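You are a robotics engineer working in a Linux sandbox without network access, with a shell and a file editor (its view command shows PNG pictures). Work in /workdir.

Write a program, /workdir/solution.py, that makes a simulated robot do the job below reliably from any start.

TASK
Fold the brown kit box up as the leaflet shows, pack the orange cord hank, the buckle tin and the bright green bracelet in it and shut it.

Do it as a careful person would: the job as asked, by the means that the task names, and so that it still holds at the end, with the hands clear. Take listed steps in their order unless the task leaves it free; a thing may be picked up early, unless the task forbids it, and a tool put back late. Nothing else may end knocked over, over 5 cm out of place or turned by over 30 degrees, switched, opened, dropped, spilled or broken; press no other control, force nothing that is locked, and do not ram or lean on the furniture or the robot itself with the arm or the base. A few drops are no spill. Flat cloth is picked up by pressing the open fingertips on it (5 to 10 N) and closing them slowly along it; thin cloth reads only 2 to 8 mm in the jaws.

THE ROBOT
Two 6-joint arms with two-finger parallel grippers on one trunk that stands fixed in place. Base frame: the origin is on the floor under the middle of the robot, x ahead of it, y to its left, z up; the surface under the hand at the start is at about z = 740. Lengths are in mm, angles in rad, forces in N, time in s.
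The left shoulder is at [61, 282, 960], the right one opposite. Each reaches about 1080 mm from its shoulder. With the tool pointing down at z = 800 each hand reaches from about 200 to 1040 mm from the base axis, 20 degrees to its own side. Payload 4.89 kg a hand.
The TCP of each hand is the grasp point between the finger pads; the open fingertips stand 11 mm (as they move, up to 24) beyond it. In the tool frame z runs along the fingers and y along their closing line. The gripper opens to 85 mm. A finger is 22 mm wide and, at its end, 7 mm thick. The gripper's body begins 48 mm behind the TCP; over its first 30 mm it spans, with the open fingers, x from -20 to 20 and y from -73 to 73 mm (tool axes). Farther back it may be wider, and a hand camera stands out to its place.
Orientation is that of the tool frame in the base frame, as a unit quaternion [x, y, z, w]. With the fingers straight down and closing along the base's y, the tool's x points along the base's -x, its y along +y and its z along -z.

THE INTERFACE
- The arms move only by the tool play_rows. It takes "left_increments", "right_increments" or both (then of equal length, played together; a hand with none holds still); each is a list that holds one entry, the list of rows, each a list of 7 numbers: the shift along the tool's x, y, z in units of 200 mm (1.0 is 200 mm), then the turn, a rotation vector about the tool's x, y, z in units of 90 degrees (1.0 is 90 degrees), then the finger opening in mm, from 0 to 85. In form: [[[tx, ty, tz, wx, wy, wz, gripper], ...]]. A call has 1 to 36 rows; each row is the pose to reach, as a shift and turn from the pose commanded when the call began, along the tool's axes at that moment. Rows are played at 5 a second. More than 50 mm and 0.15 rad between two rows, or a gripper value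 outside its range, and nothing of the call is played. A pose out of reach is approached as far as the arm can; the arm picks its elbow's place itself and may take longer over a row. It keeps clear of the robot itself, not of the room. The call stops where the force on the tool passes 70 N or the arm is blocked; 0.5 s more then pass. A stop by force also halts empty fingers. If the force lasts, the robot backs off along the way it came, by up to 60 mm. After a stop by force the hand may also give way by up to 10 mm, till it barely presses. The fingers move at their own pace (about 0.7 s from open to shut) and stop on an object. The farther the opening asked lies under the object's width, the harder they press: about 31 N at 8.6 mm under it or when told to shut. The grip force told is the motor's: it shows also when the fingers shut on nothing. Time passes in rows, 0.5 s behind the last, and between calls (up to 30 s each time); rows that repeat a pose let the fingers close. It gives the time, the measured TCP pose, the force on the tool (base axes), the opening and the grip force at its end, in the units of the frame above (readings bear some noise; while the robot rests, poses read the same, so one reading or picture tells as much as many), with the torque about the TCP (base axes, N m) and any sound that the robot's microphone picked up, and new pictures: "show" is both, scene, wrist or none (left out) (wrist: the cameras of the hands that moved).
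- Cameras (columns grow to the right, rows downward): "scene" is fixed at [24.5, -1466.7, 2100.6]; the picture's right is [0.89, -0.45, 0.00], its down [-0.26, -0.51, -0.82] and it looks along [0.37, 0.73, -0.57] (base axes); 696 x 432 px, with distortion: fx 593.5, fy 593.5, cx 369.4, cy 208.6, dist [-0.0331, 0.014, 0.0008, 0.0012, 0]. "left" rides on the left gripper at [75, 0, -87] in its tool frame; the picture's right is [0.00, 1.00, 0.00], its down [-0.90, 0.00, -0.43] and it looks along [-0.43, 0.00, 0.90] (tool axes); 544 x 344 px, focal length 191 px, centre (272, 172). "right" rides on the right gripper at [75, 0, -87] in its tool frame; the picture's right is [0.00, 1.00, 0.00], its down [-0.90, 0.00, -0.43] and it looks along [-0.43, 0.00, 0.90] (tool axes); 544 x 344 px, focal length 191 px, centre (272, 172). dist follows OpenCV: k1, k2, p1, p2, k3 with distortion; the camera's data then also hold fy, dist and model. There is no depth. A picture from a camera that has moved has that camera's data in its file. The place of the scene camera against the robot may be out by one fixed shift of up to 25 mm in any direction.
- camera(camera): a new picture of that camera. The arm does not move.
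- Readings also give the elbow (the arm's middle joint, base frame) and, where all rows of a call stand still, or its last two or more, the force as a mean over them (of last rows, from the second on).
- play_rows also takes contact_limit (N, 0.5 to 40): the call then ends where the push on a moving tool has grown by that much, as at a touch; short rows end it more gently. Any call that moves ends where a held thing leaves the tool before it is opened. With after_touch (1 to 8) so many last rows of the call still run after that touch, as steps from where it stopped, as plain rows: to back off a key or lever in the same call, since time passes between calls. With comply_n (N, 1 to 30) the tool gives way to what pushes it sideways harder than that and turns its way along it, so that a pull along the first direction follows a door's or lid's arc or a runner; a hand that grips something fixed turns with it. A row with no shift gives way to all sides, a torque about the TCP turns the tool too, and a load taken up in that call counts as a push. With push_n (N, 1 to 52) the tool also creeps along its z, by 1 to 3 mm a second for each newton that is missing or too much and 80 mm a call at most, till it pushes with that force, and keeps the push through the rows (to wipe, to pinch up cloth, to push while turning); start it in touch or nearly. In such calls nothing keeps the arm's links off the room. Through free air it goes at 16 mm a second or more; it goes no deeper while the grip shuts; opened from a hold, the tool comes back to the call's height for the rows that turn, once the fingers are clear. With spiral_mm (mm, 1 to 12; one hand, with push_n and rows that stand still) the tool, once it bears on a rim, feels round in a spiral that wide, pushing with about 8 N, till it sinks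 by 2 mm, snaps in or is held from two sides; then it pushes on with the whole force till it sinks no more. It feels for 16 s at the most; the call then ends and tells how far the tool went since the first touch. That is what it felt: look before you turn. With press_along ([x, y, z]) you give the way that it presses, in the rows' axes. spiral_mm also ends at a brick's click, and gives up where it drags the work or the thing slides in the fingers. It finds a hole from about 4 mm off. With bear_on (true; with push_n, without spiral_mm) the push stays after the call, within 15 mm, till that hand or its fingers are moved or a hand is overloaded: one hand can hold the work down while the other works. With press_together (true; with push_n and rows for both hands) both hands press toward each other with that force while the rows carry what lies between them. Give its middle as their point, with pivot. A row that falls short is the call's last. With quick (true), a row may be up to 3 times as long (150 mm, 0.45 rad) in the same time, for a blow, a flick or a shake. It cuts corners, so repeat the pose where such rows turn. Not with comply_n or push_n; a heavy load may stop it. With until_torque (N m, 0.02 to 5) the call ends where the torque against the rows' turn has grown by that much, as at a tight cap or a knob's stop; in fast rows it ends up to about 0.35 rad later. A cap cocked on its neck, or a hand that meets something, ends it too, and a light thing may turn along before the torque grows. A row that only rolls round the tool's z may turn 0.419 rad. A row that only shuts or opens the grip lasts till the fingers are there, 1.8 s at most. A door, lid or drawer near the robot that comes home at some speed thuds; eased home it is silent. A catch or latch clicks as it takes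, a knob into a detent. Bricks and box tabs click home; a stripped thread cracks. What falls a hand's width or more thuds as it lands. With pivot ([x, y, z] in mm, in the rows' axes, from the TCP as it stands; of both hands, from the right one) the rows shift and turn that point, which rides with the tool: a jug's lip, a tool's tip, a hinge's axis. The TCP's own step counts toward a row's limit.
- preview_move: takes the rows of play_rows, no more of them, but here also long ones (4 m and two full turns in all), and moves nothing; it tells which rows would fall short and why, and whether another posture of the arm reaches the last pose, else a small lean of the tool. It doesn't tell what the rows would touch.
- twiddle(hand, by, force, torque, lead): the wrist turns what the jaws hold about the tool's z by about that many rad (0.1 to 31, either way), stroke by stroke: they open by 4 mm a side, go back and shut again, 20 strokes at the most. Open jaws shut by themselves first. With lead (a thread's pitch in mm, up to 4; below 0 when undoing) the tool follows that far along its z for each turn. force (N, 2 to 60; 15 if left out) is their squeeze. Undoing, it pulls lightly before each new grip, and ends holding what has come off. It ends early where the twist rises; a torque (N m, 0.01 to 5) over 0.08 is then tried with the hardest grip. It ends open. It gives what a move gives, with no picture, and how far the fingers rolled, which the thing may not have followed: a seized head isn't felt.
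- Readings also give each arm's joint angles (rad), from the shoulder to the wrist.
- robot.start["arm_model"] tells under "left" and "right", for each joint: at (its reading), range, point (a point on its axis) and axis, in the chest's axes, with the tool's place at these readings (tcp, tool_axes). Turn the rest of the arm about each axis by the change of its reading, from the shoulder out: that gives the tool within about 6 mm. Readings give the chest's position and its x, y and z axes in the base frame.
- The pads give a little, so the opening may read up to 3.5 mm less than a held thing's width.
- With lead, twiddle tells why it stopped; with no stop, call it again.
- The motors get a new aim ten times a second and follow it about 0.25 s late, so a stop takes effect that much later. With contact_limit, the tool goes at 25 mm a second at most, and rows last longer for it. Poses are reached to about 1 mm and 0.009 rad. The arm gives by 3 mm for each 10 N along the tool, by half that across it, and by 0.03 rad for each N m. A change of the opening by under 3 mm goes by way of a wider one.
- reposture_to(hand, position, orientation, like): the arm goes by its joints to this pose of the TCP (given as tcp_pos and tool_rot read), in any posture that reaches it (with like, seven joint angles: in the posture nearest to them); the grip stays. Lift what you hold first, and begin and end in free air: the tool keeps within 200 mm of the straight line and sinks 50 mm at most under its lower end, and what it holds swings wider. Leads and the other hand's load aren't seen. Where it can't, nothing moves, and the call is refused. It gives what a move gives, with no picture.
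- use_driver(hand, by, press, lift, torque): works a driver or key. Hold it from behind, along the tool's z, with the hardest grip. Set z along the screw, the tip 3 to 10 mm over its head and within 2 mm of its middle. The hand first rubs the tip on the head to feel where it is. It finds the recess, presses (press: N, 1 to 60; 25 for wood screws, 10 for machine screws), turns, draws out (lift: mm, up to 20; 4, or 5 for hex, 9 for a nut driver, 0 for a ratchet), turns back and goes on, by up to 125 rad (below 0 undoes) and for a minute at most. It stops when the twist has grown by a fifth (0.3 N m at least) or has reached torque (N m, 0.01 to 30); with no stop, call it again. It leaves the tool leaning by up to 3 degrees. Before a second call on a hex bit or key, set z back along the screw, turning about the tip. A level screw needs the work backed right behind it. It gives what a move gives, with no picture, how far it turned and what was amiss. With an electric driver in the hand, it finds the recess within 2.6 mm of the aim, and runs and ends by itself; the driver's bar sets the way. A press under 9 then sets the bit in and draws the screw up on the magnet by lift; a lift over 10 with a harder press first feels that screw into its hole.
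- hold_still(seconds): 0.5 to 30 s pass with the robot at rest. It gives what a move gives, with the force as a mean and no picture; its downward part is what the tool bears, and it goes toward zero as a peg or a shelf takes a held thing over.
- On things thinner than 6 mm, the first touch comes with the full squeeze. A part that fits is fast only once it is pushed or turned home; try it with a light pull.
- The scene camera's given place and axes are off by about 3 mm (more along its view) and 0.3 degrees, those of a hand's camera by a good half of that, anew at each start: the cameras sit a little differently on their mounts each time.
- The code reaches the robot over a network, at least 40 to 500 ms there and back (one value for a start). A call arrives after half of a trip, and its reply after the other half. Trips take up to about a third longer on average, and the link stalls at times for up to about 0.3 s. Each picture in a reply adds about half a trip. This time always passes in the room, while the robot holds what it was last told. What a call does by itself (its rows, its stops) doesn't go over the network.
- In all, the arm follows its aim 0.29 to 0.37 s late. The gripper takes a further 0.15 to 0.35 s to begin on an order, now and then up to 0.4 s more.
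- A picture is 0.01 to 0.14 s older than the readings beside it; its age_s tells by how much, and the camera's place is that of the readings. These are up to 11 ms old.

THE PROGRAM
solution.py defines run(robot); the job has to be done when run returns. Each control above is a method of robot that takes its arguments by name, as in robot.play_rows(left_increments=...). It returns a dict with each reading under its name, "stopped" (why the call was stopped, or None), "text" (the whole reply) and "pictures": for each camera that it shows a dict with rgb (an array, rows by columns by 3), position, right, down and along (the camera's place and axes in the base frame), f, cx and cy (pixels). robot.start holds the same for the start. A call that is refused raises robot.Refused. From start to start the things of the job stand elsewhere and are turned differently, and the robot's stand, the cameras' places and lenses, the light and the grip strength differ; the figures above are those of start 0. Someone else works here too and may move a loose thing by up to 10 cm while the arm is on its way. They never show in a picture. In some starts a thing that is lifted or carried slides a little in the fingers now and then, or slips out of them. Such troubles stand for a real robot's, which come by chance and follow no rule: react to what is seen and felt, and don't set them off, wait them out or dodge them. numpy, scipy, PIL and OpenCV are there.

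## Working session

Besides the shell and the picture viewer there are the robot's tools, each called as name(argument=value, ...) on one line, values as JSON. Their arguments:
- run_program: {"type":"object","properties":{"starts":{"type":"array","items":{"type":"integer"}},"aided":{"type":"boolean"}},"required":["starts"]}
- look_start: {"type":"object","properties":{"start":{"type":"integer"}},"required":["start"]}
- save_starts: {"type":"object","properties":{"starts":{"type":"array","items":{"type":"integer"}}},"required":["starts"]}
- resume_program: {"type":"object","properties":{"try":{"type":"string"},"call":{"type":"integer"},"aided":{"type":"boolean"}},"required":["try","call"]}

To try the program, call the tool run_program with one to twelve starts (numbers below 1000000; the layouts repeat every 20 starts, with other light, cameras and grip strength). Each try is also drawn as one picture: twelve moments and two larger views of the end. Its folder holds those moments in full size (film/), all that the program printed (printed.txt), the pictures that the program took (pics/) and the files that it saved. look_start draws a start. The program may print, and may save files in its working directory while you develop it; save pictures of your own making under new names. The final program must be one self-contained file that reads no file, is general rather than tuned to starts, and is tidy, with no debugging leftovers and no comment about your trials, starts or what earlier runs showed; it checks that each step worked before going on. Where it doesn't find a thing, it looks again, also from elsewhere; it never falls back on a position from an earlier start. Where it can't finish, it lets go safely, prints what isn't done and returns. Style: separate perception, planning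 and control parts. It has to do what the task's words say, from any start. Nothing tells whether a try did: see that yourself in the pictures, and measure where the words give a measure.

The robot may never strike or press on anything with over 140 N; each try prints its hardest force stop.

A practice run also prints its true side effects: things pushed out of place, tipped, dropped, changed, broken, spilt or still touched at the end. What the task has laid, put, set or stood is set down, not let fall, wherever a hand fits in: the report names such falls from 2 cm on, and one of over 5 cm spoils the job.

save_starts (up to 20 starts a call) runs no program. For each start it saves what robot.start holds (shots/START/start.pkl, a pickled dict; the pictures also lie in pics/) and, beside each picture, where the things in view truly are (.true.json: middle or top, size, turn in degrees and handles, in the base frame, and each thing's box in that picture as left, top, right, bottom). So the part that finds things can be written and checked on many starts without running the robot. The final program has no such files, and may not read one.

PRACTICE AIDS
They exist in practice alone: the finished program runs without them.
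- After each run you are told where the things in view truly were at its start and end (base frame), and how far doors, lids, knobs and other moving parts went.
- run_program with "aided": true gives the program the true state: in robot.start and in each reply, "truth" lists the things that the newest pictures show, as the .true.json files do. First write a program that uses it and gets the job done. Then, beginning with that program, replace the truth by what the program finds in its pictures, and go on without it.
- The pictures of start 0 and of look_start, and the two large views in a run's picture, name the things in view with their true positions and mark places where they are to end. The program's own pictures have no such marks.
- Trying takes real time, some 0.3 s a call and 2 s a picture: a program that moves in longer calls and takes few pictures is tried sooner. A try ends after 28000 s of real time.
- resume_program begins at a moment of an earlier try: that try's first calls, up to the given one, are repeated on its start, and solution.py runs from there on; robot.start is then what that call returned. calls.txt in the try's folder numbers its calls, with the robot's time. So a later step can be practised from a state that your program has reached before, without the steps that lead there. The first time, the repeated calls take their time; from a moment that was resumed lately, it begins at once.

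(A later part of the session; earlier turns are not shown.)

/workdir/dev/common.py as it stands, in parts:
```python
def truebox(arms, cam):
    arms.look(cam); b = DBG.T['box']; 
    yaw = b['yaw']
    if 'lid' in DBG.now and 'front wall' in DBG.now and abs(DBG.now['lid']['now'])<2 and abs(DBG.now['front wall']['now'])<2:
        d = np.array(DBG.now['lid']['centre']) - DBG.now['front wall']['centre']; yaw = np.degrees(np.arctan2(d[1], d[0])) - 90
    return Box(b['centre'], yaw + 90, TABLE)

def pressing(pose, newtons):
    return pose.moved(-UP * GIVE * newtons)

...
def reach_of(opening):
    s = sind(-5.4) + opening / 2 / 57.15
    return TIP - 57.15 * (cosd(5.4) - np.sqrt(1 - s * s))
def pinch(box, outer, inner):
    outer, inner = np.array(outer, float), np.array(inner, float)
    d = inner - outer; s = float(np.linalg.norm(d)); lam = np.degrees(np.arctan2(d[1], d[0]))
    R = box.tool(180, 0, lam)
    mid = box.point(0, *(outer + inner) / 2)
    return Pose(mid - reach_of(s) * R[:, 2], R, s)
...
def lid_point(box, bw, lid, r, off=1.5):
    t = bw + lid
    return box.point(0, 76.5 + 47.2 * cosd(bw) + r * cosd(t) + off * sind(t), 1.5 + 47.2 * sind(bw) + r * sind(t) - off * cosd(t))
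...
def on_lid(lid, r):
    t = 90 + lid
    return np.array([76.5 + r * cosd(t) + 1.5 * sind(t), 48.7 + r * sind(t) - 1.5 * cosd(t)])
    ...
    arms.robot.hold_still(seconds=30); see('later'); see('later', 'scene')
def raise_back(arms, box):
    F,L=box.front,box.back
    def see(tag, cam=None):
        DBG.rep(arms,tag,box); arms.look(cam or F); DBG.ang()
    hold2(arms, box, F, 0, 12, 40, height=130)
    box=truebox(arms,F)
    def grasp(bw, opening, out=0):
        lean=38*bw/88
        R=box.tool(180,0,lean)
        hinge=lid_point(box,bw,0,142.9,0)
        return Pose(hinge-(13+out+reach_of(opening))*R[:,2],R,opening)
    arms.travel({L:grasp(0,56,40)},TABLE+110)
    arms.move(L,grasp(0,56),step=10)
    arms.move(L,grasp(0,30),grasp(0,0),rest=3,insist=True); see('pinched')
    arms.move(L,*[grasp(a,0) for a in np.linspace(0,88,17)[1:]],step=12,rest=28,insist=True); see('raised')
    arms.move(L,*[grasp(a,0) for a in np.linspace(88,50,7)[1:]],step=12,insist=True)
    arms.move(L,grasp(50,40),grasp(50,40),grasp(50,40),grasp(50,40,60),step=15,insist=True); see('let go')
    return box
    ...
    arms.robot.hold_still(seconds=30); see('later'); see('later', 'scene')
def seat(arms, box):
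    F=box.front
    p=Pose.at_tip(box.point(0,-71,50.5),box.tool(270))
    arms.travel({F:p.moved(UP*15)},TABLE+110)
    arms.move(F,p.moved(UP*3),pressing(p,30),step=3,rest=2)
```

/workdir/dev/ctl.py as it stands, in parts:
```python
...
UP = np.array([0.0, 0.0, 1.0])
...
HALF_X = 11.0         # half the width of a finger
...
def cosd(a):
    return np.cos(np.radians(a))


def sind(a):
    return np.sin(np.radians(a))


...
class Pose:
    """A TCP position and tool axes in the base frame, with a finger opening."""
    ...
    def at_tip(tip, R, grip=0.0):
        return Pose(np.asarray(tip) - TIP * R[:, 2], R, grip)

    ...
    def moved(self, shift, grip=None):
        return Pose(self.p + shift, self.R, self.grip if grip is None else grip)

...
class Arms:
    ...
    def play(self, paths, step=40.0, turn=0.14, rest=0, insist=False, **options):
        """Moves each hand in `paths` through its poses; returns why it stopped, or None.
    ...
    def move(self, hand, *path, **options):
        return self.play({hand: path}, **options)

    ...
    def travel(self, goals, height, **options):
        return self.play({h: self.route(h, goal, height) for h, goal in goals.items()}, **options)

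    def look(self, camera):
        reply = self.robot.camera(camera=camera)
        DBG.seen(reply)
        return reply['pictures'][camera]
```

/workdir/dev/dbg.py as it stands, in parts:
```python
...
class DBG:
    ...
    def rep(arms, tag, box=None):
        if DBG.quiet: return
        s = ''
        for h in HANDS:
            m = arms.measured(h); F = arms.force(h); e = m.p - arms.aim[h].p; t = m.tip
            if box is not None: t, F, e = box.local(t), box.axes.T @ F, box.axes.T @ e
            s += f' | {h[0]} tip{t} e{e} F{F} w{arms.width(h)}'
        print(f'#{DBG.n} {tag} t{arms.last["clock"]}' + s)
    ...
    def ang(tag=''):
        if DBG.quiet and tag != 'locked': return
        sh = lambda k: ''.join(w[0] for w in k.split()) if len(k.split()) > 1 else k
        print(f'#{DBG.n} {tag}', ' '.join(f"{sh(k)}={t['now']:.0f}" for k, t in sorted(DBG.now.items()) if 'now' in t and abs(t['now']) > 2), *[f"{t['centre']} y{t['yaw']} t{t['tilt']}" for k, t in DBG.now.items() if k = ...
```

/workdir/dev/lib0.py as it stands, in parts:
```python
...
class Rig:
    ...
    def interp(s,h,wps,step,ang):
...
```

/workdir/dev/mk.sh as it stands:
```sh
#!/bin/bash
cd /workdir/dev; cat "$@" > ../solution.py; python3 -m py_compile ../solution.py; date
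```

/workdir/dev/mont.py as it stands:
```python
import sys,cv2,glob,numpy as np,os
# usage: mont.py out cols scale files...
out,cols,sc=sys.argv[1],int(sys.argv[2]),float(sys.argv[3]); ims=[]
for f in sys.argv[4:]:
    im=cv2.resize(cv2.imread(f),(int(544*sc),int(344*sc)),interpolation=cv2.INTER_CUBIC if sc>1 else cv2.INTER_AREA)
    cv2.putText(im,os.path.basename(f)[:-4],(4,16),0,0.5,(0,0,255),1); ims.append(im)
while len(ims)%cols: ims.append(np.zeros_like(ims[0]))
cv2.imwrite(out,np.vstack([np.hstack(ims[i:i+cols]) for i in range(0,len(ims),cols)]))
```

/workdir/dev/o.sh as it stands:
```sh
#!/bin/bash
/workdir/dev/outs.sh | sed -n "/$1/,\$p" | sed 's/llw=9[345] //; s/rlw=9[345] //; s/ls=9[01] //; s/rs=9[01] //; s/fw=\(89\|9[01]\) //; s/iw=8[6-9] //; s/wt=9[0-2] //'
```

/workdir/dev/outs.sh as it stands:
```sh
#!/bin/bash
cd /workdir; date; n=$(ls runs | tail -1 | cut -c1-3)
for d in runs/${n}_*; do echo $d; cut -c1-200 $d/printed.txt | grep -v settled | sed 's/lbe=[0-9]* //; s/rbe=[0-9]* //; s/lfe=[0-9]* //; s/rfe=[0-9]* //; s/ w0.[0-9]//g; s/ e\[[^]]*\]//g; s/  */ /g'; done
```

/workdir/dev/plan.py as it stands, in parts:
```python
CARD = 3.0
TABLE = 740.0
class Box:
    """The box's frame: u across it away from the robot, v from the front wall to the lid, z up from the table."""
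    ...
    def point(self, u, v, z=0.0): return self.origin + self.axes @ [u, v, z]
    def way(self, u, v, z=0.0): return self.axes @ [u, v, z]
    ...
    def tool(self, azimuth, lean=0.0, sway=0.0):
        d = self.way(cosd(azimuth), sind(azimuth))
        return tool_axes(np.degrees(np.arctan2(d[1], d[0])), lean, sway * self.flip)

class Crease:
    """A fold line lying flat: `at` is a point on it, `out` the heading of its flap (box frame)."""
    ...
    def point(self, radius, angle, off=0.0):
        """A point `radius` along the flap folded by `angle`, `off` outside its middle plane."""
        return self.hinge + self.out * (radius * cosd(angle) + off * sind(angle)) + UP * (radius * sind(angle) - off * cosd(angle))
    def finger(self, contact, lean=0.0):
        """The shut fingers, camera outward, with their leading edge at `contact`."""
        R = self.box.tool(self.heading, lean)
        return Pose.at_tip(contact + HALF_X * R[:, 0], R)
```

```bash
cd /workdir/dev; python3 - <<'E'
s=open('common.py').read()
a=s.index("def raise_back"); b=s.index("def seat")
s=s[:a]+'''def rim_hold(arms, box):
    R2=box.tool(90,-35)
    p2=Pose.at_tip(box.point(0,-75,50)+HALF_X*R2[:,0],R2)
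    arms.travel({box.front:p2.moved(UP*15)},TABLE+110)
    arms.move(box.front,p2.moved(UP*3),pressing(p2,30),step=4,rest=2)
    return p2
def raise_back(arms, box):
    F,L=box.front,box.back
    def see(tag, cam=None):
        DBG.rep(arms,tag,box); arms.look(cam or F); DBG.ang()
    rim_hold(arms,box)
    box=truebox(arms,F)
    def grasp(bw, opening, out=0):
        R=box.tool(180,0,45*bw/90)
        hinge=lid_point(box,bw,0,142.9,0)
        return Pose(hinge-(13+out+reach_of(opening))*R[:,2],R,opening)
    arms.travel({L:grasp(0,56,40)},TABLE+110)
    arms.move(L,grasp(0,56),step=10)
    arms.move(L,grasp(0,30),grasp(0,0),rest=3,insist=True)
    arms.move(L,*[grasp(a,0) for a in np.linspace(0,90,17)[1:]],step=12,rest=15,insist=True); see('raised')
    arms.move(L,*[grasp(a,0) for a in np.linspace(90,45,7)[1:]],step=15,insist=True)
    arms.move(L,grasp(45,40),grasp(45,40),grasp(45,40),grasp(45,40,60),step=15,insist=True); see('let go')
    c=Crease(box,(0,76.5),90,191.6)
    arms.move(L,c.finger(box.point(0,280,200)),c.finger(box.point(0,262,75),15))
    arms.move(L,c.finger(box.point(0,232,70),32),*[c.finger(c.point(168,a,CARD/2),np.interp(a,[55,88],[35,15])) for a in np.linspace(30,88,8)],step=12); see('pushed')
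    arms.move(L,*[c.finger(lid_point(box,90,a,115),15) for a in (15,30,46)],step=12,rest=15); see('bent')
    arms.move(L,*[c.finger(box.point(0,v,z),15) for v,z in ((70,160),(150,150),(235,130),(235,230))],step=25); see('free')
    return box
def close_lid(arms, box):
    F,L=box.front,box.back
    def see(tag, cam=None):
        DBG.rep(arms,tag,box); arms.look(cam or F); DBG.ang()
    p2=rim_hold(arms,box)
    box=truebox(arms,F)
    def upper(v,z,s,lam): return pinch(box,[v,z],[v+s*cosd(lam),z-s*sind(lam)])
    st=arms.move(L,upper(245,230,60,0),upper(240,110,60,15),upper(195,72,62,38),turn=0.1); see('behind')
    arms.move(L,upper(150,78,64,48),upper(115,88,66,52),upper(85,93,70,56),step=10,turn=0.08,rest=2,insist=True); see('mid')
    arms.move(L,pinch(box,on_lid(25,50),[90,32]),pinch(box,on_lid(40,50),[78.5,28]),pinch(box,on_lid(51,53),[78.5,29]),step=7,turn=0.06,rest=2,insist=True); see('upright')
    R=box.tool(90,-10)
    def pusher(v,z,lean=10):
        R=box.tool(270,lean); return Pose.at_tip(box.point(0,v,z)+HALF_X*R[:,0],R)
    def stop(v,z,lean=35):
        R=box.tool(90,-lean); return Pose.at_tip(box.point(0,v,z)-HALF_X*R[:,0],R)
    arms.move(F,p2.moved(UP*4),stop(-84,68),stop(-82,45),stop(-78.5,30),step=10,rest=1); see('stop')
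    arms.move(L,pinch(box,on_lid(66,58),[78.5,36]),step=4,turn=0.05,rest=2,insist=True); see('66')
    arms.move(F,stop(-80,45,30),stop(-80,64,28),stop(-73,63,28),stop(-62,58,28),step=3,rest=2); see('tuck')
    for lid in (72,78,82):
        arms.move(L,pinch(box,on_lid(lid,60),[78.5,36]),step=2,turn=0.03,rest=2,insist=True); see('lid %d'%lid)
    arms.move(F,stop(-95,64,28),step=5,rest=1); see('out')
    arms.move(F,stop(-95,105,28),stop(-30,105,28),stop(-30,88,28),step=12)
    arms.move(F,stop(-30,60,28),step=2,rest=15); see('press')
    arms.move(L,arms.aim[L].moved(box.way(0,60,80)),step=10,insist=True); see('back off')
    arms.move(F,stop(-30,75,28),stop(-120,140,28),step=6,rest=10); see('free'); see('free L',L)
    arms.robot.hold_still(seconds=30); see('later'); see('later', 'scene')
'''+s[b:]
open('common.py','w').write(s)
E
./mk.sh ctl.py dbg.py plan.py common.py e14.py; cat > /tmp/t1.py <<'E'
exec(open('/workdir/solution.py').read())
box=Box([0,0],90,0)
R=box.tool(90,-35); print(R[:,0],R[:,2]); 
R=box.tool(90,-10); print(R[:,0],R[:,2]); 
E
python3 /tmp/t1.py
```

```text
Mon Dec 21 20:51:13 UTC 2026
[0.  0.8 0.6] [ 0.   0.6 -0.8]
[0.  1.  0.2] [ 0.   0.2 -1. ]
```

```bash
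cd /workdir/dev; python3 - <<'E'
s=open('common.py').read()
a=s.index("    arms.move(F,stop(-80,45,30)"); b=s.rindex("    arms.robot.hold_still(seconds=30)")
s=s[:a]+'''    arms.move(F,stop(-81,45,25),stop(-82,64,20),stop(-72,62,20),stop(-60,59.5,20),step=3,rest=2); see('tuck')
    arms.move(L,pinch(box,on_lid(73,60),[78.5,36]),step=2,turn=0.03,rest=2,insist=True); see('lid 73')
    arms.play({L:[pinch(box,on_lid(a,60),[78.5,36]) for a in (75,77,79)],F:[stop(v,59.5,20) for v in (-61,-62,-64)]},rest=2,insist=True); see('lid 79')
    arms.move(F,stop(-95,62,20),step=5,rest=1); see('out')
    arms.move(F,stop(-95,105,20),stop(-28,105,20),stop(-28,88,20),step=12)
    arms.move(F,stop(-28,56,20),step=2,rest=25); see('press')
    arms.move(L,arms.aim[L].moved(box.way(0,60,80)),step=10,insist=True); see('back off')
    arms.move(F,stop(-28,75,20),stop(-120,140,28),step=6,rest=10); see('free'); see('free L',L)
'''+s[b:]
open('common.py','w').write(s)
E
./mk.sh ctl.py dbg.py plan.py common.py e14.py
```

```text
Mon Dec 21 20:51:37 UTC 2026
```

run_program(starts=[4], aided=true)

```text
start 4: the program ran to its end; ended at 516 s after 169 calls; force stops 0; side effects: kit box flap is still touched; picture: runs/034_start4/film.png
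truly, at the start (base frame, mm): brown kit box middle [810.0, -25.0, 741.0], turned 7.0 degrees; orange cord hank middle [893.0, 331.0, 750.0], turned -47.0 degrees; brown kit box inside top [809.0, -24.0, 743.0], turned 7.0 degrees; buckle tin middle [967.0, -237.0, 749.0], turned -52.0 degrees; bright green bracelet middle [784.0, -339.0, 749.0], turned -34.0 degrees; brown kit box left lid wing middle [686.0, 159.0, 741.0], turned to 0.0 degrees (shut 90.0, open 0.0); brown kit box left back ear middle [688.0, 60.0, 741.0], turned to 0.0 degrees (shut 90.0, open 0.0); brown kit box left side middle [700.0, -39.0, 741.0], turned to 0.0 degrees (shut 90.0, open 0.0); brown kit box lid middle [785.0, 168.0, 741.0], turned to 0.0 degrees (shut 90.0, open 0.0); brown kit box lid flap middle [774.0, 258.0, 741.0], turned to 0.0 degrees (shut 90.0, open 0.0); brown kit box back wall middle [797.0, 74.0, 741.0], turned to -0.0 degrees (shut 90.0, open 0.0); brown kit box left front ear middle [713.0, -141.0, 741.0], turned to -0.0 degrees (shut 90.0, open 0.0)
truly, at the end (base frame, mm): brown kit box middle [683.0, -104.0, 741.0], turned 1.0 degrees; orange cord hank middle [893.0, 331.0, 750.0], turned -47.0 degrees; buckle tin middle [967.0, -237.0, 749.0], turned -52.0 degrees; bright green bracelet middle [784.0, -339.0, 749.0], turned -34.0 degrees; brown kit box lid flap middle [683.0, -157.0, 873.0], turned to 25.2 degrees (shut 90.0, open 0.0); brown kit box lid middle [682.0, -79.0, 829.0], turned to 62.9 degrees (shut 90.0, open 0.0); brown kit box wall top middle [684.0, -177.0, 789.0], turned to 89.6 degrees (shut 90.0, open 0.0); brown kit box left lid wing middle [601.0, -93.0, 816.0], turned to 93.0 degrees (shut 90.0, open 0.0); brown kit box front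 wall middle [684.0, -180.0, 765.0], turned to 89.4 degrees (shut 90.0, open 0.0); brown kit box left side middle [596.0, -105.0, 765.0], turned to 89.2 degrees (shut 90.0, open 0.0); brown kit box right side middle [768.0, -102.0, 765.0], turned to 91.4 degrees (shut 90.0, open 0.0); brown kit box back wall middle [681.0, -24.0, 765.0], turned to 82.1 degrees (shut 90.0, open 0.0)
truly, parts that move: brown kit box left lid wing turns from 90 (shut) to 0 (open) degrees: 0 at the start, -0.3 to 158.3 on the way, 93 at the end; brown kit box left back ear turns from 90 (shut) to 0 (open) degrees: 0 at the start, -46.3 to 162.7 on the way, 90 at the end; brown kit box left side turns from 90 (shut) to 0 (open) degrees: 0 at the start, -0.3 to 151.2 on the way, 89.2 at the end; brown kit box lid turns from 90 (shut) to 0 (open) degrees: 0 at the start, -0.2 to 89.2 on the way, 62.9 at the end; brown kit box lid flap turns from 90 (shut) to 0 (open) degrees: 0 at the start, 0 to 102 on the way, 25.2 at the end; brown kit box back wall turns from 90 (shut) to 0 (open) degrees: -0 at the start, -0.4 to 90.7 on the way, 82.1 at the end; brown kit box left front ear turns from 90 (shut) to 0 (open) degrees: -0 at the start, -46.4 to 162.6 on the way, 89.6 at the end; brown kit box front wall turns from 90 (shut) to 0 (open) degrees: -0 at the start, -0 to 90.7 on the way, 89.4 at the end
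p[ -0.2 -70.8  56. ] e[-0.3 -0.5  0.3] F[ 1.2 -3.  -0.1] w0.0
#150  bw=91 fw=89 iw=90 lbe=93 lfe=90 llw=94 lid=57 lf=94 rbe=94 rfe=90 wt=90 [681.0, -8.0, 741.0] y1.0 t0
#151 lid 73 t454.4 | l tip[ 1.7 45.  48. ] e[ 1.7 -0.4  2.3] F[-1.   0.4 11.9] w71.8 | r tip[ -0.6 -70.5  56.5] e[-0.7 -0.2  0.8] F[ 0.1 -2.8 -0.1] w0.0
#152  bw=84 fw=89 iw=90 lbe=89 lfe=90 llw=93 lid=67 lf=86 rbe=90 rfe=90 wt=90 [682.0, -8.0, 743.0] y1.0 t1
#153 lid 79 t456.5 | l tip[ 1.7 45.  44.2] e[ 1.8 -0.4  1.7] F[-1.   0.   6.4] w72.4 | r tip[ -0.8 -74.5  56.4] e[-0.8 -0.2  0.7] F[ 0.7 -1.4  0.1] w0.0
#154  bw=83 fw=89 iw=90 lbe=89 lfe=90 lid=67 lf=81 rbe=90 rfe=90 rlw=95 wt=90 [682.0, -8.0, 741.0] y1.0 t0
#155 out t459.2 | l tip[ 1.4 45.5 42.3] e[ 1.5 -0.  -0.2] F[-0.1  2.3  2.3] w69.5 | r tip[  -0.2 -105.5   59.9] e[-0.3 -0.2  1.7] F[0.7 0.5 0.1] w0.0
#156  bw=90 fw=89 iw=90 lbe=90 lfe=90 llw=93 lid=70 lf=56 rbe=90 rfe=90 wt=90 [681.0, -9.0, 741.0] y1.0 t0
#159 press t473.4 | l tip[ 0.7 45.3 41.2] e[ 0.7 -0.3 -1.3] F[ 0.4  0.  -0. ] w66.3 | r tip[ -0.5 -38.3  56.2] e[-0.6  0.   3.9] F[-1.4  0.1  8. ] w0.0
#160  bw=89 fw=89 iw=90 lbe=90 lfe=90 llw=93 lid=89 lf=8 rbe=90 rfe=90 wt=90 [682.0, -23.0, 741.0] y1.0 t0
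#161 back off t476.5 | l tip[  0.3 105.9 121.4] e[ 0.3  0.3 -1.1] F[-0.1 -0.4  0.8] w66.3 | r tip[ -0.5 -38.4  56. ] e[-0.6 -0.1  3.7] F[-1.3 -0.2  7.5] w0.0
#162  fw=89 iw=90 lfe=90 llw=93 ls=89 lid=89 lf=6 rfe=90 rlw=95 rs=91 wt=90 [682.0, -23.0, 741.0] y1.0 t0
#163 free t484.2 | l tip[  0.4 105.8 121.3] e[ 0.4  0.2 -1.2] F[-0.1 -0.1 -0.1] w66.3 | r tip[  -0.1 -129.6  136.9] e[-0.2  0.3  2.2] F[0.2 0.1 0.3] w0.0
#164  fw=89 iw=90 lfe=90 llw=93 ls=89 lid=63 lf=25 rfe=90 rlw=95 rs=91 wt=90 [683.0, -104.0, 741.0] y1.0 t0
#164 free L t484.2 | l tip[  0.4 105.8 121.3] e[ 0.4  0.2 -1.2] F[-0.1 -0.1 -0.1] w66.3 | r tip[  -0.1 -129.6  136.9] e[-0.2  0.3  2.2] F[0.2 0.1 0.3] w0.0
#165  fw=89 iw=90 lfe=90 llw=93 ls=89 lid=63 lf=25 rfe=90 rlw=95 rs=91 wt=90 [683.0, -104.0, 741.0] y1.0 t0
#165 later t484.2 | l tip[  0.4 105.8 121.3] e[ 0.4  0.2 -1.2] F[-0.1 -0.1 -0.1] w66.3 | r tip[  -0.1 -129.6  136.9] e[-0.2  0.3  2.2] F[0.2 0.1 0.3] w0.0
#166  fw=89 iw=90 lfe=90 llw=93 ls=89 lid=63 lf=25 rfe=90 rlw=95 rs=91 wt=90 [683.0, -104.0, 741.0] y1.0 t0
#166 later t484.2 | l tip[  0.4 105.8 121.3] e[ 0.4  0.2 -1.2] F[-0.1 -0.1 -0.1] w66.3 | r tip[  -0.1 -129.6  136.9] e[-0.2  0.3  2.2] F[0.2 0.1 0.3] w0.0
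#167  bw=82 fw=89 llw=93 ls=89 lid=63 lf=25 rs=91 wt=90 [683.0, -104.0, 741.0] y1.0 t0
```

```bash
/workdir/dev/o.sh RAISE
```

```text
RAISE
#124 raised t393.7 | l tip[ 0.3 68.2 199.8] F[4. 0.8 0.6] w3.1 | r tip[ 0.1 -66.8 55.5] F[-4. -0.9 24.6]
#125 ls=89 lid=21 lf=40 rs=92 [678.0, -2.0, 742.0] y1.0 t1
#127 let go t399.4 | l tip[ 0.5 182.4 201.5] F[-0.2 -0.2 0.2] w39.6 | r tip[ 0.4 -66.5 55.4] F[-1.7 0.3 24.3]
#128 ls=89 lid=8 lf=60 rs=92 [679.0, -2.0, 742.0] y1.0 t0
#130 pushed t409.9 | l tip[ -0. 94. 165.2] F[0.1 0.5 0.4] | r tip[ 0.7 -67. 55.1] F[-2.3 -2.2 23.1]
#131 ls=89 lid=16 lf=60 rs=92 [679.0, -2.0, 743.0] y1.0 t1
#132 bent t416.0 | l tip[ -0.1 4.8 126.4] F[-0.3 1. 0.3] | r tip[ 0.9 -67. 55.1] F[-1.4 -2.2 23.3]
#133 ls=89 lid=45 lf=60 rs=92 [679.0, -2.0, 743.0] y1.0 t1
#134 free t420.4 | l tip[ -0.4 244.9 226. ] F[ 0. -0.3 -0.6] | r tip[ 0.9 -66.6 55.2] F[-1.2 -0.6 23.7]
#135 bw=46 ls=89 lf=60 rs=92 [679.0, -1.0, 742.0] y1.0 t0
#139 behind t431.4 | l tip[ 0.7 215.8 47.7] F[-0.7 0.1 -1.2] w62.3 | r tip[ -3.5 -67.2 55.4] F[-4.4 -1.1 23.8]
#140 ls=89 lid=21 lf=60 rs=92 [680.0, -1.0, 742.0] y1.0 t0
#141 mid t435.6 | l tip[ 0.1 97.7 59.1] F[-0.1 0.2 -0. ] w69.6 | r tip[ -3.5 -67.5 55.6] F[-4.2 -0.9 24.4]
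#142 bw=74 lid=26 [680.0, -1.0, 742.0] y1.0 t1
#143 upright t439.1 | l tip[ 0.7 51.5 50.7] F[-0.4 3. 0.8] w69.0 | r tip[ -3.2 -67.4 55.6] F[-4.9 -2.1 24.1]
#144 bw=91 lid=50 lf=60 [680.0, -1.0, 743.0] y1.0 t1
#145 stop t442.4 | l tip[ 0.7 51.5 50.9] F[1.1 2. 1.3] w68.6 | r tip[ 0.4 -90.1 42.5] F[-9.5 -7.2 38.3]
#146 bw=91 lid=45 lf=60 [681.0, -7.0, 741.0] y1.0 t0
#147 66 t445.3 | l tip[-0.1 47.6 49.6] F[1.1 2.1 1.1] w67.2 | r tip[ 0.8 -90.8 42.2] F[-8.5 -8.2 38.2]
#148 bw=91 lid=60 lf=60 [681.0, -7.0, 741.0] y1.0 t0
#149 tuck t451.5 | l tip[ 0.7 48.2 51.5] F[-1.6 3.7 8. ] w68.3 | r tip[ -0.2 -70.8 56. ] F[ 1.2 -3. -0.1]
#150 bw=91 iw=90 lid=57 lf=94 [681.0, -8.0, 741.0] y1.0 t0
#151 lid 73 t454.4 | l tip[ 1.7 45. 48. ] F[-1. 0.4 11.9] w71.8 | r tip[ -0.6 -70.5 56.5] F[ 0.1 -2.8 -0.1]
#152 bw=84 iw=90 lid=67 lf=86 [682.0, -8.0, 743.0] y1.0 t1
#153 lid 79 t456.5 | l tip[ 1.7 45. 44.2] F[-1. 0. 6.4] w72.4 | r tip[ -0.8 -74.5 56.4] F[ 0.7 -1.4 0.1]
#154 bw=83 iw=90 lid=67 lf=81 [682.0, -8.0, 741.0] y1.0 t0
#155 out t459.2 | l tip[ 1.4 45.5 42.3] F[-0.1 2.3 2.3] w69.5 | r tip[ -0.2 -105.5 59.9] F[0.7 0.5 0.1]
#156 bw=90 iw=90 lid=70 lf=56 [681.0, -9.0, 741.0] y1.0 t0
#159 press t473.4 | l tip[ 0.7 45.3 41.2] F[ 0.4 0. -0. ] w66.3 | r tip[ -0.5 -38.3 56.2] F[-1.4 0.1 8. ]
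#160 bw=89 iw=90 lid=89 lf=8 [682.0, -23.0, 741.0] y1.0 t0
#161 back off t476.5 | l tip[ 0.3 105.9 121.4] F[-0.1 -0.4 0.8] w66.3 | r tip[ -0.5 -38.4 56. ] F[-1.3 -0.2 7.5]
#162 iw=90 ls=89 lid=89 lf=6 [682.0, -23.0, 741.0] y1.0 t0
#163 free t484.2 | l tip[ 0.4 105.8 121.3] F[-0.1 -0.1 -0.1] w66.3 | r tip[ -0.1 -129.6 136.9] F[0.2 0.1 0.3]
#164 iw=90 ls=89 lid=63 lf=25 [683.0, -104.0, 741.0] y1.0 t0
#164 free L t484.2 | l tip[ 0.4 105.8 121.3] F[-0.1 -0.1 -0.1] w66.3 | r tip[ -0.1 -129.6 136.9] F[0.2 0.1 0.3]
#165 iw=90 ls=89 lid=63 lf=25 [683.0, -104.0, 741.0] y1.0 t0
#165 later t484.2 | l tip[ 0.4 105.8 121.3] F[-0.1 -0.1 -0.1] w66.3 | r tip[ -0.1 -129.6 136.9] F[0.2 0.1 0.3]
#166 iw=90 ls=89 lid=63 lf=25 [683.0, -104.0, 741.0] y1.0 t0
#166 later t484.2 | l tip[ 0.4 105.8 121.3] F[-0.1 -0.1 -0.1] w66.3 | r tip[ -0.1 -129.6 136.9] F[0.2 0.1 0.3]
#167 bw=82 ls=89 lid=63 lf=25 [683.0, -104.0, 741.0] y1.0 t0
```

```bash
cd /workdir/dev; python3 - <<'E'
s=open('common.py').read()
a=s.index("    arms.move(F,p2.moved(UP*4),stop(-84,68)"); b=s.index("    arms.move(F,stop(-95,62,20)")
s=s[:a]+'''    arms.move(F,p2.moved(UP*4),stop(-92,70),stop(-98,55),stop(-95,34),step=14); arms.move(F,stop(-78,32),step=4,rest=1); see('stop')
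    def strad(lid,r=68,v=76.5): return pinch(box,on_lid(lid,r),[v,38])
    arms.move(L,strad(58,60,77.5),strad(68),step=4,turn=0.05,rest=2,insist=True); see('66')
    arms.move(F,stop(-81,45,25),stop(-83,66,15),stop(-72,62,15),stop(-60,58,15),step=3,rest=2); see('tuck')
    for lid in (73,78,82):
        arms.move(L,strad(lid),step=2,turn=0.03,rest=2,insist=True); see('lid %d'%lid)
'''+s[b:]
open('common.py','w').write(s)
E
./mk.sh ctl.py dbg.py plan.py common.py e14.py
```

```text
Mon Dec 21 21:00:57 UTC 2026
```

run_program(starts=[4], aided=true)

```text
start 4: the program ran to its end; ended at 531 s after 183 calls; force stops 0; side effects: none; picture: runs/035_start4/film.png
truly, at the start (base frame, mm): brown kit box middle [810.0, -25.0, 741.0], turned 7.0 degrees; orange cord hank middle [893.0, 331.0, 750.0], turned -47.0 degrees; brown kit box inside top [809.0, -24.0, 743.0], turned 7.0 degrees; buckle tin middle [967.0, -237.0, 749.0], turned -52.0 degrees; bright green bracelet middle [784.0, -339.0, 749.0], turned -34.0 degrees; brown kit box left lid wing middle [686.0, 159.0, 741.0], turned to 0.0 degrees (shut 90.0, open 0.0); brown kit box left back ear middle [688.0, 60.0, 741.0], turned to 0.0 degrees (shut 90.0, open 0.0); brown kit box left side middle [700.0, -39.0, 741.0], turned to 0.0 degrees (shut 90.0, open 0.0); brown kit box lid middle [785.0, 168.0, 741.0], turned to 0.0 degrees (shut 90.0, open 0.0); brown kit box lid flap middle [774.0, 258.0, 741.0], turned to 0.0 degrees (shut 90.0, open 0.0); brown kit box back wall middle [797.0, 74.0, 741.0], turned to -0.0 degrees (shut 90.0, open 0.0); brown kit box left front ear middle [713.0, -141.0, 741.0], turned to -0.0 degrees (shut 90.0, open 0.0)
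truly, at the end (base frame, mm): orange cord hank middle [893.0, 331.0, 750.0], turned -47.0 degrees; buckle tin middle [967.0, -237.0, 749.0], turned -52.0 degrees; bright green bracelet middle [784.0, -339.0, 749.0], turned -34.0 degrees; brown kit box back wall middle [680.0, 70.0, 765.0], turned to 86.7 degrees (shut 90.0, open 0.0); brown kit box wall top middle [682.0, -81.0, 788.0], turned to 93.9 degrees (shut 90.0, open 0.0); brown kit box lid flap middle [682.0, -73.0, 786.0], turned to 90.8 degrees (shut 90.0, open 0.0); brown kit box lid middle [681.0, 0.0, 797.0], turned to 86.5 degrees (shut 90.0, open 0.0); brown kit box front wall middle [682.0, -85.0, 765.0], turned to 89.4 degrees (shut 90.0, open 0.0); brown kit box left lid wing middle [600.0, -6.0, 779.0], turned to 94.0 degrees (shut 90.0, open 0.0); brown kit box left side middle [594.0, -9.0, 765.0], turned to 90.3 degrees (shut 90.0, open 0.0); brown kit box right side middle [767.0, -7.0, 765.0], turned to 91.1 degrees (shut 90.0, open 0.0)
truly, parts that move: brown kit box left lid wing turns from 90 (shut) to 0 (open) degrees: 0 at the start, 0 to 159.1 on the way, 94 at the end; brown kit box left back ear turns from 90 (shut) to 0 (open) degrees: 0 at the start, -51.2 to 158.8 on the way, 89.4 at the end; brown kit box left side turns from 90 (shut) to 0 (open) degrees: 0 at the start, -0.4 to 152.5 on the way, 90.3 at the end; brown kit box lid turns from 90 (shut) to 0 (open) degrees: 0 at the start, -0.2 to 86.5 on the way, 86.5 at the end; brown kit box lid flap turns from 90 (shut) to 0 (open) degrees: 0 at the start, 0 to 113.1 on the way, 90.8 at the end; brown kit box back wall turns from 90 (shut) to 0 (open) degrees: -0 at the start, -0.2 to 90.7 on the way, 86.7 at the end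; brown kit box left front ear turns from 90 (shut) to 0 (open) degrees: -0 at the start, -51.3 to 166.3 on the way, 89.6 at the end; brown kit box front wall turns from 90 (shut) to 0 (open) degrees: -0 at the start, -0 to 90.7 on the way, 89.4 at the end
 thing left the tool; the co
      settled by [0.1 0.  0.1] [ 0.   0.1 -0.1]
#164 lid 78 t474.2 | l tip[-0.1 39.8 42.8] e[-0.  -0.5 -0.5] F[-0.3  1.6 -0.9] w84.9 | r tip[ -0.2 -70.3  55.5] e[-0.2  0.2  0.4] F[-0.1 -1.2  0.2] w0.0
#165  bw=86 fw=89 iw=85 lbe=89 lfe=90 llw=94 lid=82 lf=94 rbe=89 rfe=90 wt=94 [681.0, 1.0, 742.0] y1.0 t0
#166 lid 82 t476.4 | l tip[ 0.4 40.3 43.9] e[0.3 0.1 2.8] F[-0.7  3.8  5.4] w71.8 | r tip[  0.1 -71.4  53.8] e[ 0.  -0.8 -1.3] F[ 0.9 -4.3 -0. ] w0.0
#167  bw=86 fw=89 iw=85 lbe=89 lfe=90 llw=94 lid=82 lf=113 rbe=89 rfe=90 wt=94 [681.0, -7.0, 741.0] y0.0 t0
#168 out t479.2 | l tip[ 0.3 39.9 42.6] e[ 0.2 -0.5  1.5] F[-0.1  1.   3.2] w71.0 | r tip[   0.4 -104.8   58.1] e[ 0.3  0.5 -0.1] F[-0.7  0.5 -0.6] w0.0
#169  bw=87 fw=89 iw=85 lbe=89 lfe=90 llw=94 lid=83 lf=92 rbe=89 rfe=90 wt=94 [681.0, -8.0, 741.0] y1.0 t0
   >> 171  [] stopped in row 9 (left hand): the held thing left the tool; the co
      settled by [0.1 0.1 0. ] [0.1 0.  0.1]
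#173 press t488.8 | l tip[-0.2 40.2 41.6] e[-0.2 -0.2  0.5] F[ 0.6 -0.2 -1.2] w70.2 | r tip[  0.1 -38.   71.3] e[0. 0. 0.] F[ 0.1 -0.  -0.3] w0.0
#174  bw=87 fw=89 iw=85 lbe=89 lfe=90 llw=94 lid=86 lf=91 rbe=89 rfe=90 wt=94 [681.0, -8.0, 741.0] y1.0 t0
#175 back off t491.9 | l tip[ -0.5 100.4 120.7] e[-0.5  0.  -0.4] F[ 0.8 -0.3 -0.2] w70.2 | r tip[  0.1 -38.   71.3] e[0. 0. 0.] F[-0.8 -0.4  0. ] w0.0
#176  fw=89 iw=85 lfe=90 llw=94 ls=90 lid=86 lf=91 rfe=90 rlw=96 rs=91 wt=94 [681.0, -8.0, 741.0] y1.0 t0
#177 free t499.0 | l tip[ -0.4 100.3 120.5] e[-0.4 -0.1 -0.6] F[-0.1 -0.1 -0. ] w70.2 | r tip[  -0.3 -129.2  134.9] e[-0.4  0.6  0.1] F[-0.   0.1  0.2] w0.0
#178  bw=87 fw=89 iw=85 lbe=89 lfe=90 llw=94 lid=86 lf=91 rbe=89 rfe=90 wt=94 [681.0, -8.0, 741.0] y1.0 t0
#178 free L t499.0 | l tip[ -0.4 100.3 120.5] e[-0.4 -0.1 -0.6] F[-0.1 -0.1 -0. ] w70.2 | r tip[  -0.3 -129.2  134.9] e[-0.4  0.6  0.1] F[-0.   0.1  0.2] w0.0
#179  bw=87 fw=89 iw=85 lbe=89 lfe=90 llw=94 lid=86 lf=91 rbe=89 rfe=90 wt=94 [681.0, -8.0, 741.0] y1.0 t0
#179 later t499.0 | l tip[ -0.4 100.3 120.5] e[-0.4 -0.1 -0.6] F[-0.1 -0.1 -0. ] w70.2 | r tip[  -0.3 -129.2  134.9] e[-0.4  0.6  0.1] F[-0.   0.1  0.2] w0.0
#180  bw=87 fw=89 iw=85 lbe=89 lfe=90 llw=94 lid=86 lf=91 rbe=89 rfe=90 wt=94 [681.0, -8.0, 741.0] y1.0 t0
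#180 later t499.0 | l tip[ -0.4 100.3 120.5] e[-0.4 -0.1 -0.6] F[-0.1 -0.1 -0. ] w70.2 | r tip[  -0.3 -129.2  134.9] e[-0.4  0.6  0.1] F[-0.   0.1  0.2] w0.0
#181  bw=87 fw=89 llw=94 ls=90 lid=86 lf=91 rs=91 wt=94
```

```bash
cd /workdir; cut -c1-200 runs/035*/printed.txt | sed -n '/upright/,$p' | sed 's/ e\[[^]]*\]//g; s/  */ /g; s/fw=89 //;s/wt=90 //; s/.fe=90 //g'
```

```text
#149 upright t449.1 | l tip[-0.2 51.9 50.7] F[0.8 2.2 0.8] w68.4 | r tip[ -1.7 -65.3 55.2] F[-3.5 -1.3 28.9] w0.0
#150 bw=91 fw=90 iw=85 lbe=93 llw=94 lid=50 lf=60 rbe=93 wt=94 [680.0, -4.0, 743.0] y1.0 t1
#152 stop t454.0 | l tip[ 0.2 52. 50.2] F[0.4 2.1 2. ] w68.1 | r tip[ -0.9 -87.4 25.3] F[-1. -2.6 0.2] w0.0
#153 bw=91 fw=90 iw=85 lbe=93 llw=94 lid=50 lf=60 rbe=93 wt=94 [680.0, -4.0, 741.0] y1.0 t0
#154 66 t457.3 | l tip[ 0.9 40.9 47.8] F[-0.2 2.6 0.8] w74.3 | r tip[ -0.8 -87.4 25.4] F[-0.2 -1.8 0.2] w0.0
#155 bw=91 fw=90 iw=85 lbe=93 llw=94 lid=67 lf=60 rbe=93 wt=94 [681.0, -4.0, 742.0] y0.0 t0
#156 tuck t463.6 | l tip[ 1. 41.7 52.1] F[-1. 4.3 10.2] w75.8 | r tip[ -0.6 -71.2 53.9] F[ 0.5 -3.8 -4. ] w0.0
#157 bw=85 iw=85 lbe=93 llw=94 lid=68 lf=93 rbe=93 wt=94 [681.0, -7.0, 741.0] y0.0 t0
 >> 158 [] stopped in row 5 (left hand): the held thing left the tool; the co
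 settled by [-0.2 -0.1 2.4] [-0.3 0. -1.1]
#160 lid 73 t468.2 | l tip[ 0.4 40.9 45.8] F[1.8 1.8 5. ] w73.1 | r tip[ 0.5 -71.2 55.6] F[-0.4 -2.1 0.2] w0.0
#161 bw=89 iw=85 lbe=91 llw=94 lid=74 lf=108 rbe=93 wt=94 [681.0, -4.0, 741.0] y1.0 t0
 >> 162 [] stopped in row 5 (left hand): the held thing left the tool; the co
 settled by [0.1 0. 0.1] [ 0. 0.1 -0.1]
#164 lid 78 t474.2 | l tip[-0.1 39.8 42.8] F[-0.3 1.6 -0.9] w84.9 | r tip[ -0.2 -70.3 55.5] F[-0.1 -1.2 0.2] w0.0
#165 bw=86 iw=85 lbe=89 llw=94 lid=82 lf=94 rbe=89 wt=94 [681.0, 1.0, 742.0] y1.0 t0
#166 lid 82 t476.4 | l tip[ 0.4 40.3 43.9] F[-0.7 3.8 5.4] w71.8 | r tip[ 0.1 -71.4 53.8] F[ 0.9 -4.3 -0. ] w0.0
#167 bw=86 iw=85 lbe=89 llw=94 lid=82 lf=113 rbe=89 wt=94 [681.0, -7.0, 741.0] y0.0 t0
#168 out t479.2 | l tip[ 0.3 39.9 42.6] F[-0.1 1. 3.2] w71.0 | r tip[ 0.4 -104.8 58.1] F[-0.7 0.5 -0.6] w0.0
#169 bw=87 iw=85 lbe=89 llw=94 lid=83 lf=92 rbe=89 wt=94 [681.0, -8.0, 741.0] y1.0 t0
 >> 171 [] stopped in row 9 (left hand): the held thing left the tool; the co
 settled by [0.1 0.1 0. ] [0.1 0. 0.1]
#173 press t488.8 | l tip[-0.2 40.2 41.6] F[ 0.6 -0.2 -1.2] w70.2 | r tip[ 0.1 -38. 71.3] F[ 0.1 -0. -0.3] w0.0
#174 bw=87 iw=85 lbe=89 llw=94 lid=86 lf=91 rbe=89 wt=94 [681.0, -8.0, 741.0] y1.0 t0
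#175 back off t491.9 | l tip[ -0.5 100.4 120.7] F[ 0.8 -0.3 -0.2] w70.2 | r tip[ 0.1 -38. 71.3] F[-0.8 -0.4 0. ] w0.0
#176 iw=85 llw=94 ls=90 lid=86 lf=91 rlw=96 rs=91 wt=94 [681.0, -8.0, 741.0] y1.0 t0
#177 free t499.0 | l tip[ -0.4 100.3 120.5] F[-0.1 -0.1 -0. ] w70.2 | r tip[ -0.3 -129.2 134.9] F[-0. 0.1 0.2] w0.0
#178 bw=87 iw=85 lbe=89 llw=94 lid=86 lf=91 rbe=89 wt=94 [681.0, -8.0, 741.0] y1.0 t0
#178 free L t499.0 | l tip[ -0.4 100.3 120.5] F[-0.1 -0.1 -0. ] w70.2 | r tip[ -0.3 -129.2 134.9] F[-0. 0.1 0.2] w0.0
#179 bw=87 iw=85 lbe=89 llw=94 lid=86 lf=91 rbe=89 wt=94 [681.0, -8.0, 741.0] y1.0 t0
#179 later t499.0 | l tip[ -0.4 100.3 120.5] F[-0.1 -0.1 -0. ] w70.2 | r tip[ -0.3 -129.2 134.9] F[-0. 0.1 0.2] w0.0
#180 bw=87 iw=85 lbe=89 llw=94 lid=86 lf=91 rbe=89 wt=94 [681.0, -8.0, 741.0] y1.0 t0
#180 later t499.0 | l tip[ -0.4 100.3 120.5] F[-0.1 -0.1 -0. ] w70.2 | r tip[ -0.3 -129.2 134.9] F[-0. 0.1 0.2] w0.0
#181 bw=87 llw=94 ls=90 lid=86 lf=91 rs=91 wt=94
```

```bash
cd /workdir; ls runs/035_start4/pics/*.png | xargs -n1 basename | tr '\n' ' '; cat dev/tmpl.py | head -40; cat runs/035_start4/pics/000_left.json
```

```text
000_left.png 000_right.png 000_scene.png 008_right.png 015_right.png 049_right.png 071_left.png 093_left.png 095_left.png 112_left.png 159_right.png 166_right.png 169_right.png 173_right.png 175_right.png 177_right.png 180_right.png 183_right.png 185_right.png 187_right.png 190_right.png 192_right.png 194_right.png 199_right.png 203_right.png 205_right.png 207_right.png 212_right.png 215_right.png 217_right.png 218_left.png 221_right.png 222_scene.png import json,pickle,numpy as np,cv2
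S=3; us=np.arange(-150,150,1/S); vs=np.arange(-195,320,1/S)
V,U=np.meshgrid(vs,us)
stack=[]
for s in range(20):
    d=pickle.load(open(f'shots/{s}/start.pkl','rb'))
    T={}
    for c in ('scene','left','right'):
        for t in json.load(open(f'shots/{s}/pics/000_{c}.true.json'))['things']: T[t['name']]=t
    c=np.array(T['brown kit box']['centre'])
    if 'brown kit box lid flap' not in T: continue
    v=np.array(T['brown kit box lid flap']['centre'])-c; a=np.arctan2(v[1],v[0])-np.pi/2
    for cam in ('left','right'):
        p=d['pictures'][cam]
        for sg in (1,-1):
            P=np.stack([c[0]+np.cos(a)*U*sg-np.sin(a)*V,c[1]+np.sin(a)*U*sg+np.cos(a)*V,U*0+742.8],-1)-p['position']
            z=P@p['along']; x=p['cx']+p['f']*(P@p['right'])/z; y=p['cy']+p['f']*(P@p['down'])/z
            im=cv2.remap(p['rgb'],x.astype('f4')-.5,y.astype('f4')-.5,cv2.INTER_CUBIC).astype('f4')
            im[im.max(-1)<75]=np.nan
            im[(y>200)]=np.nan
            stack.append(im.astype('f2'))
out=np.zeros(U.shape+(3,),'f4')
for i in range(0,U.shape[0],50): out[i:i+50]=np.nanmedian(np.array([s[i:i+50] for s in stack],'f4'),0)
im=np.nan_to_num(out)[:,:,::-1].astype('u1').copy()
for v in range(-180,320,20): cv2.line(im,(int((v+195)*S),0),(int((v+195)*S),12),(255,255,255)); cv2.putText(im,str(v),(int((v+195)*S)-12,26),0,.4,(255,255,255))
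for u in range(-140,150,20): cv2.line(im,(0,int((u+150)*S)),(12,int((u+150)*S)),(255,255,255)); cv2.putText(im,str(u),(14,int((u+150)*S)+4),0,.4,(255,255,255))
cv2.imwrite('tmp/a.png',im)
m=(out[...,0]-out[...,2])>0
cs,_=cv2.findContours(m.astype('u1'),cv2.RETR_EXTERNAL,cv2.CHAIN_APPROX_NONE); cc=max(cs,key=len)
print([(round(float(us[q[1]]),1),round(float(vs[q[0]]),1)) for q in cv2.approxPolyDP(cc,2.0,True)[:,0] if us[q[1]]>-1])
{"position": [468.7, 136.9, 1121.4], "right": [-0.0024, 1.0, 0.0002], "down": [0.9024, 0.0021, 0.4309], "along": [0.4309, 0.0011, -0.9024], "f": 191.1, "cx": 272.0, "cy": 172.0, "age_s": 0.019}
```

```bash
cd /workdir; P=runs/035_start4/pics; python3 dev/mont.py tmp/m.png 3 0.9 $P/000_left.png $P/000_right.png $P/015_right.png $P/049_right.png $P/071_left.png $P/093_left.png $P/112_left.png $P/159_right.png $P/180_right.png $P/190_right.png $P/205_right.png $P/217_right.png
```

```text
(no output)
```

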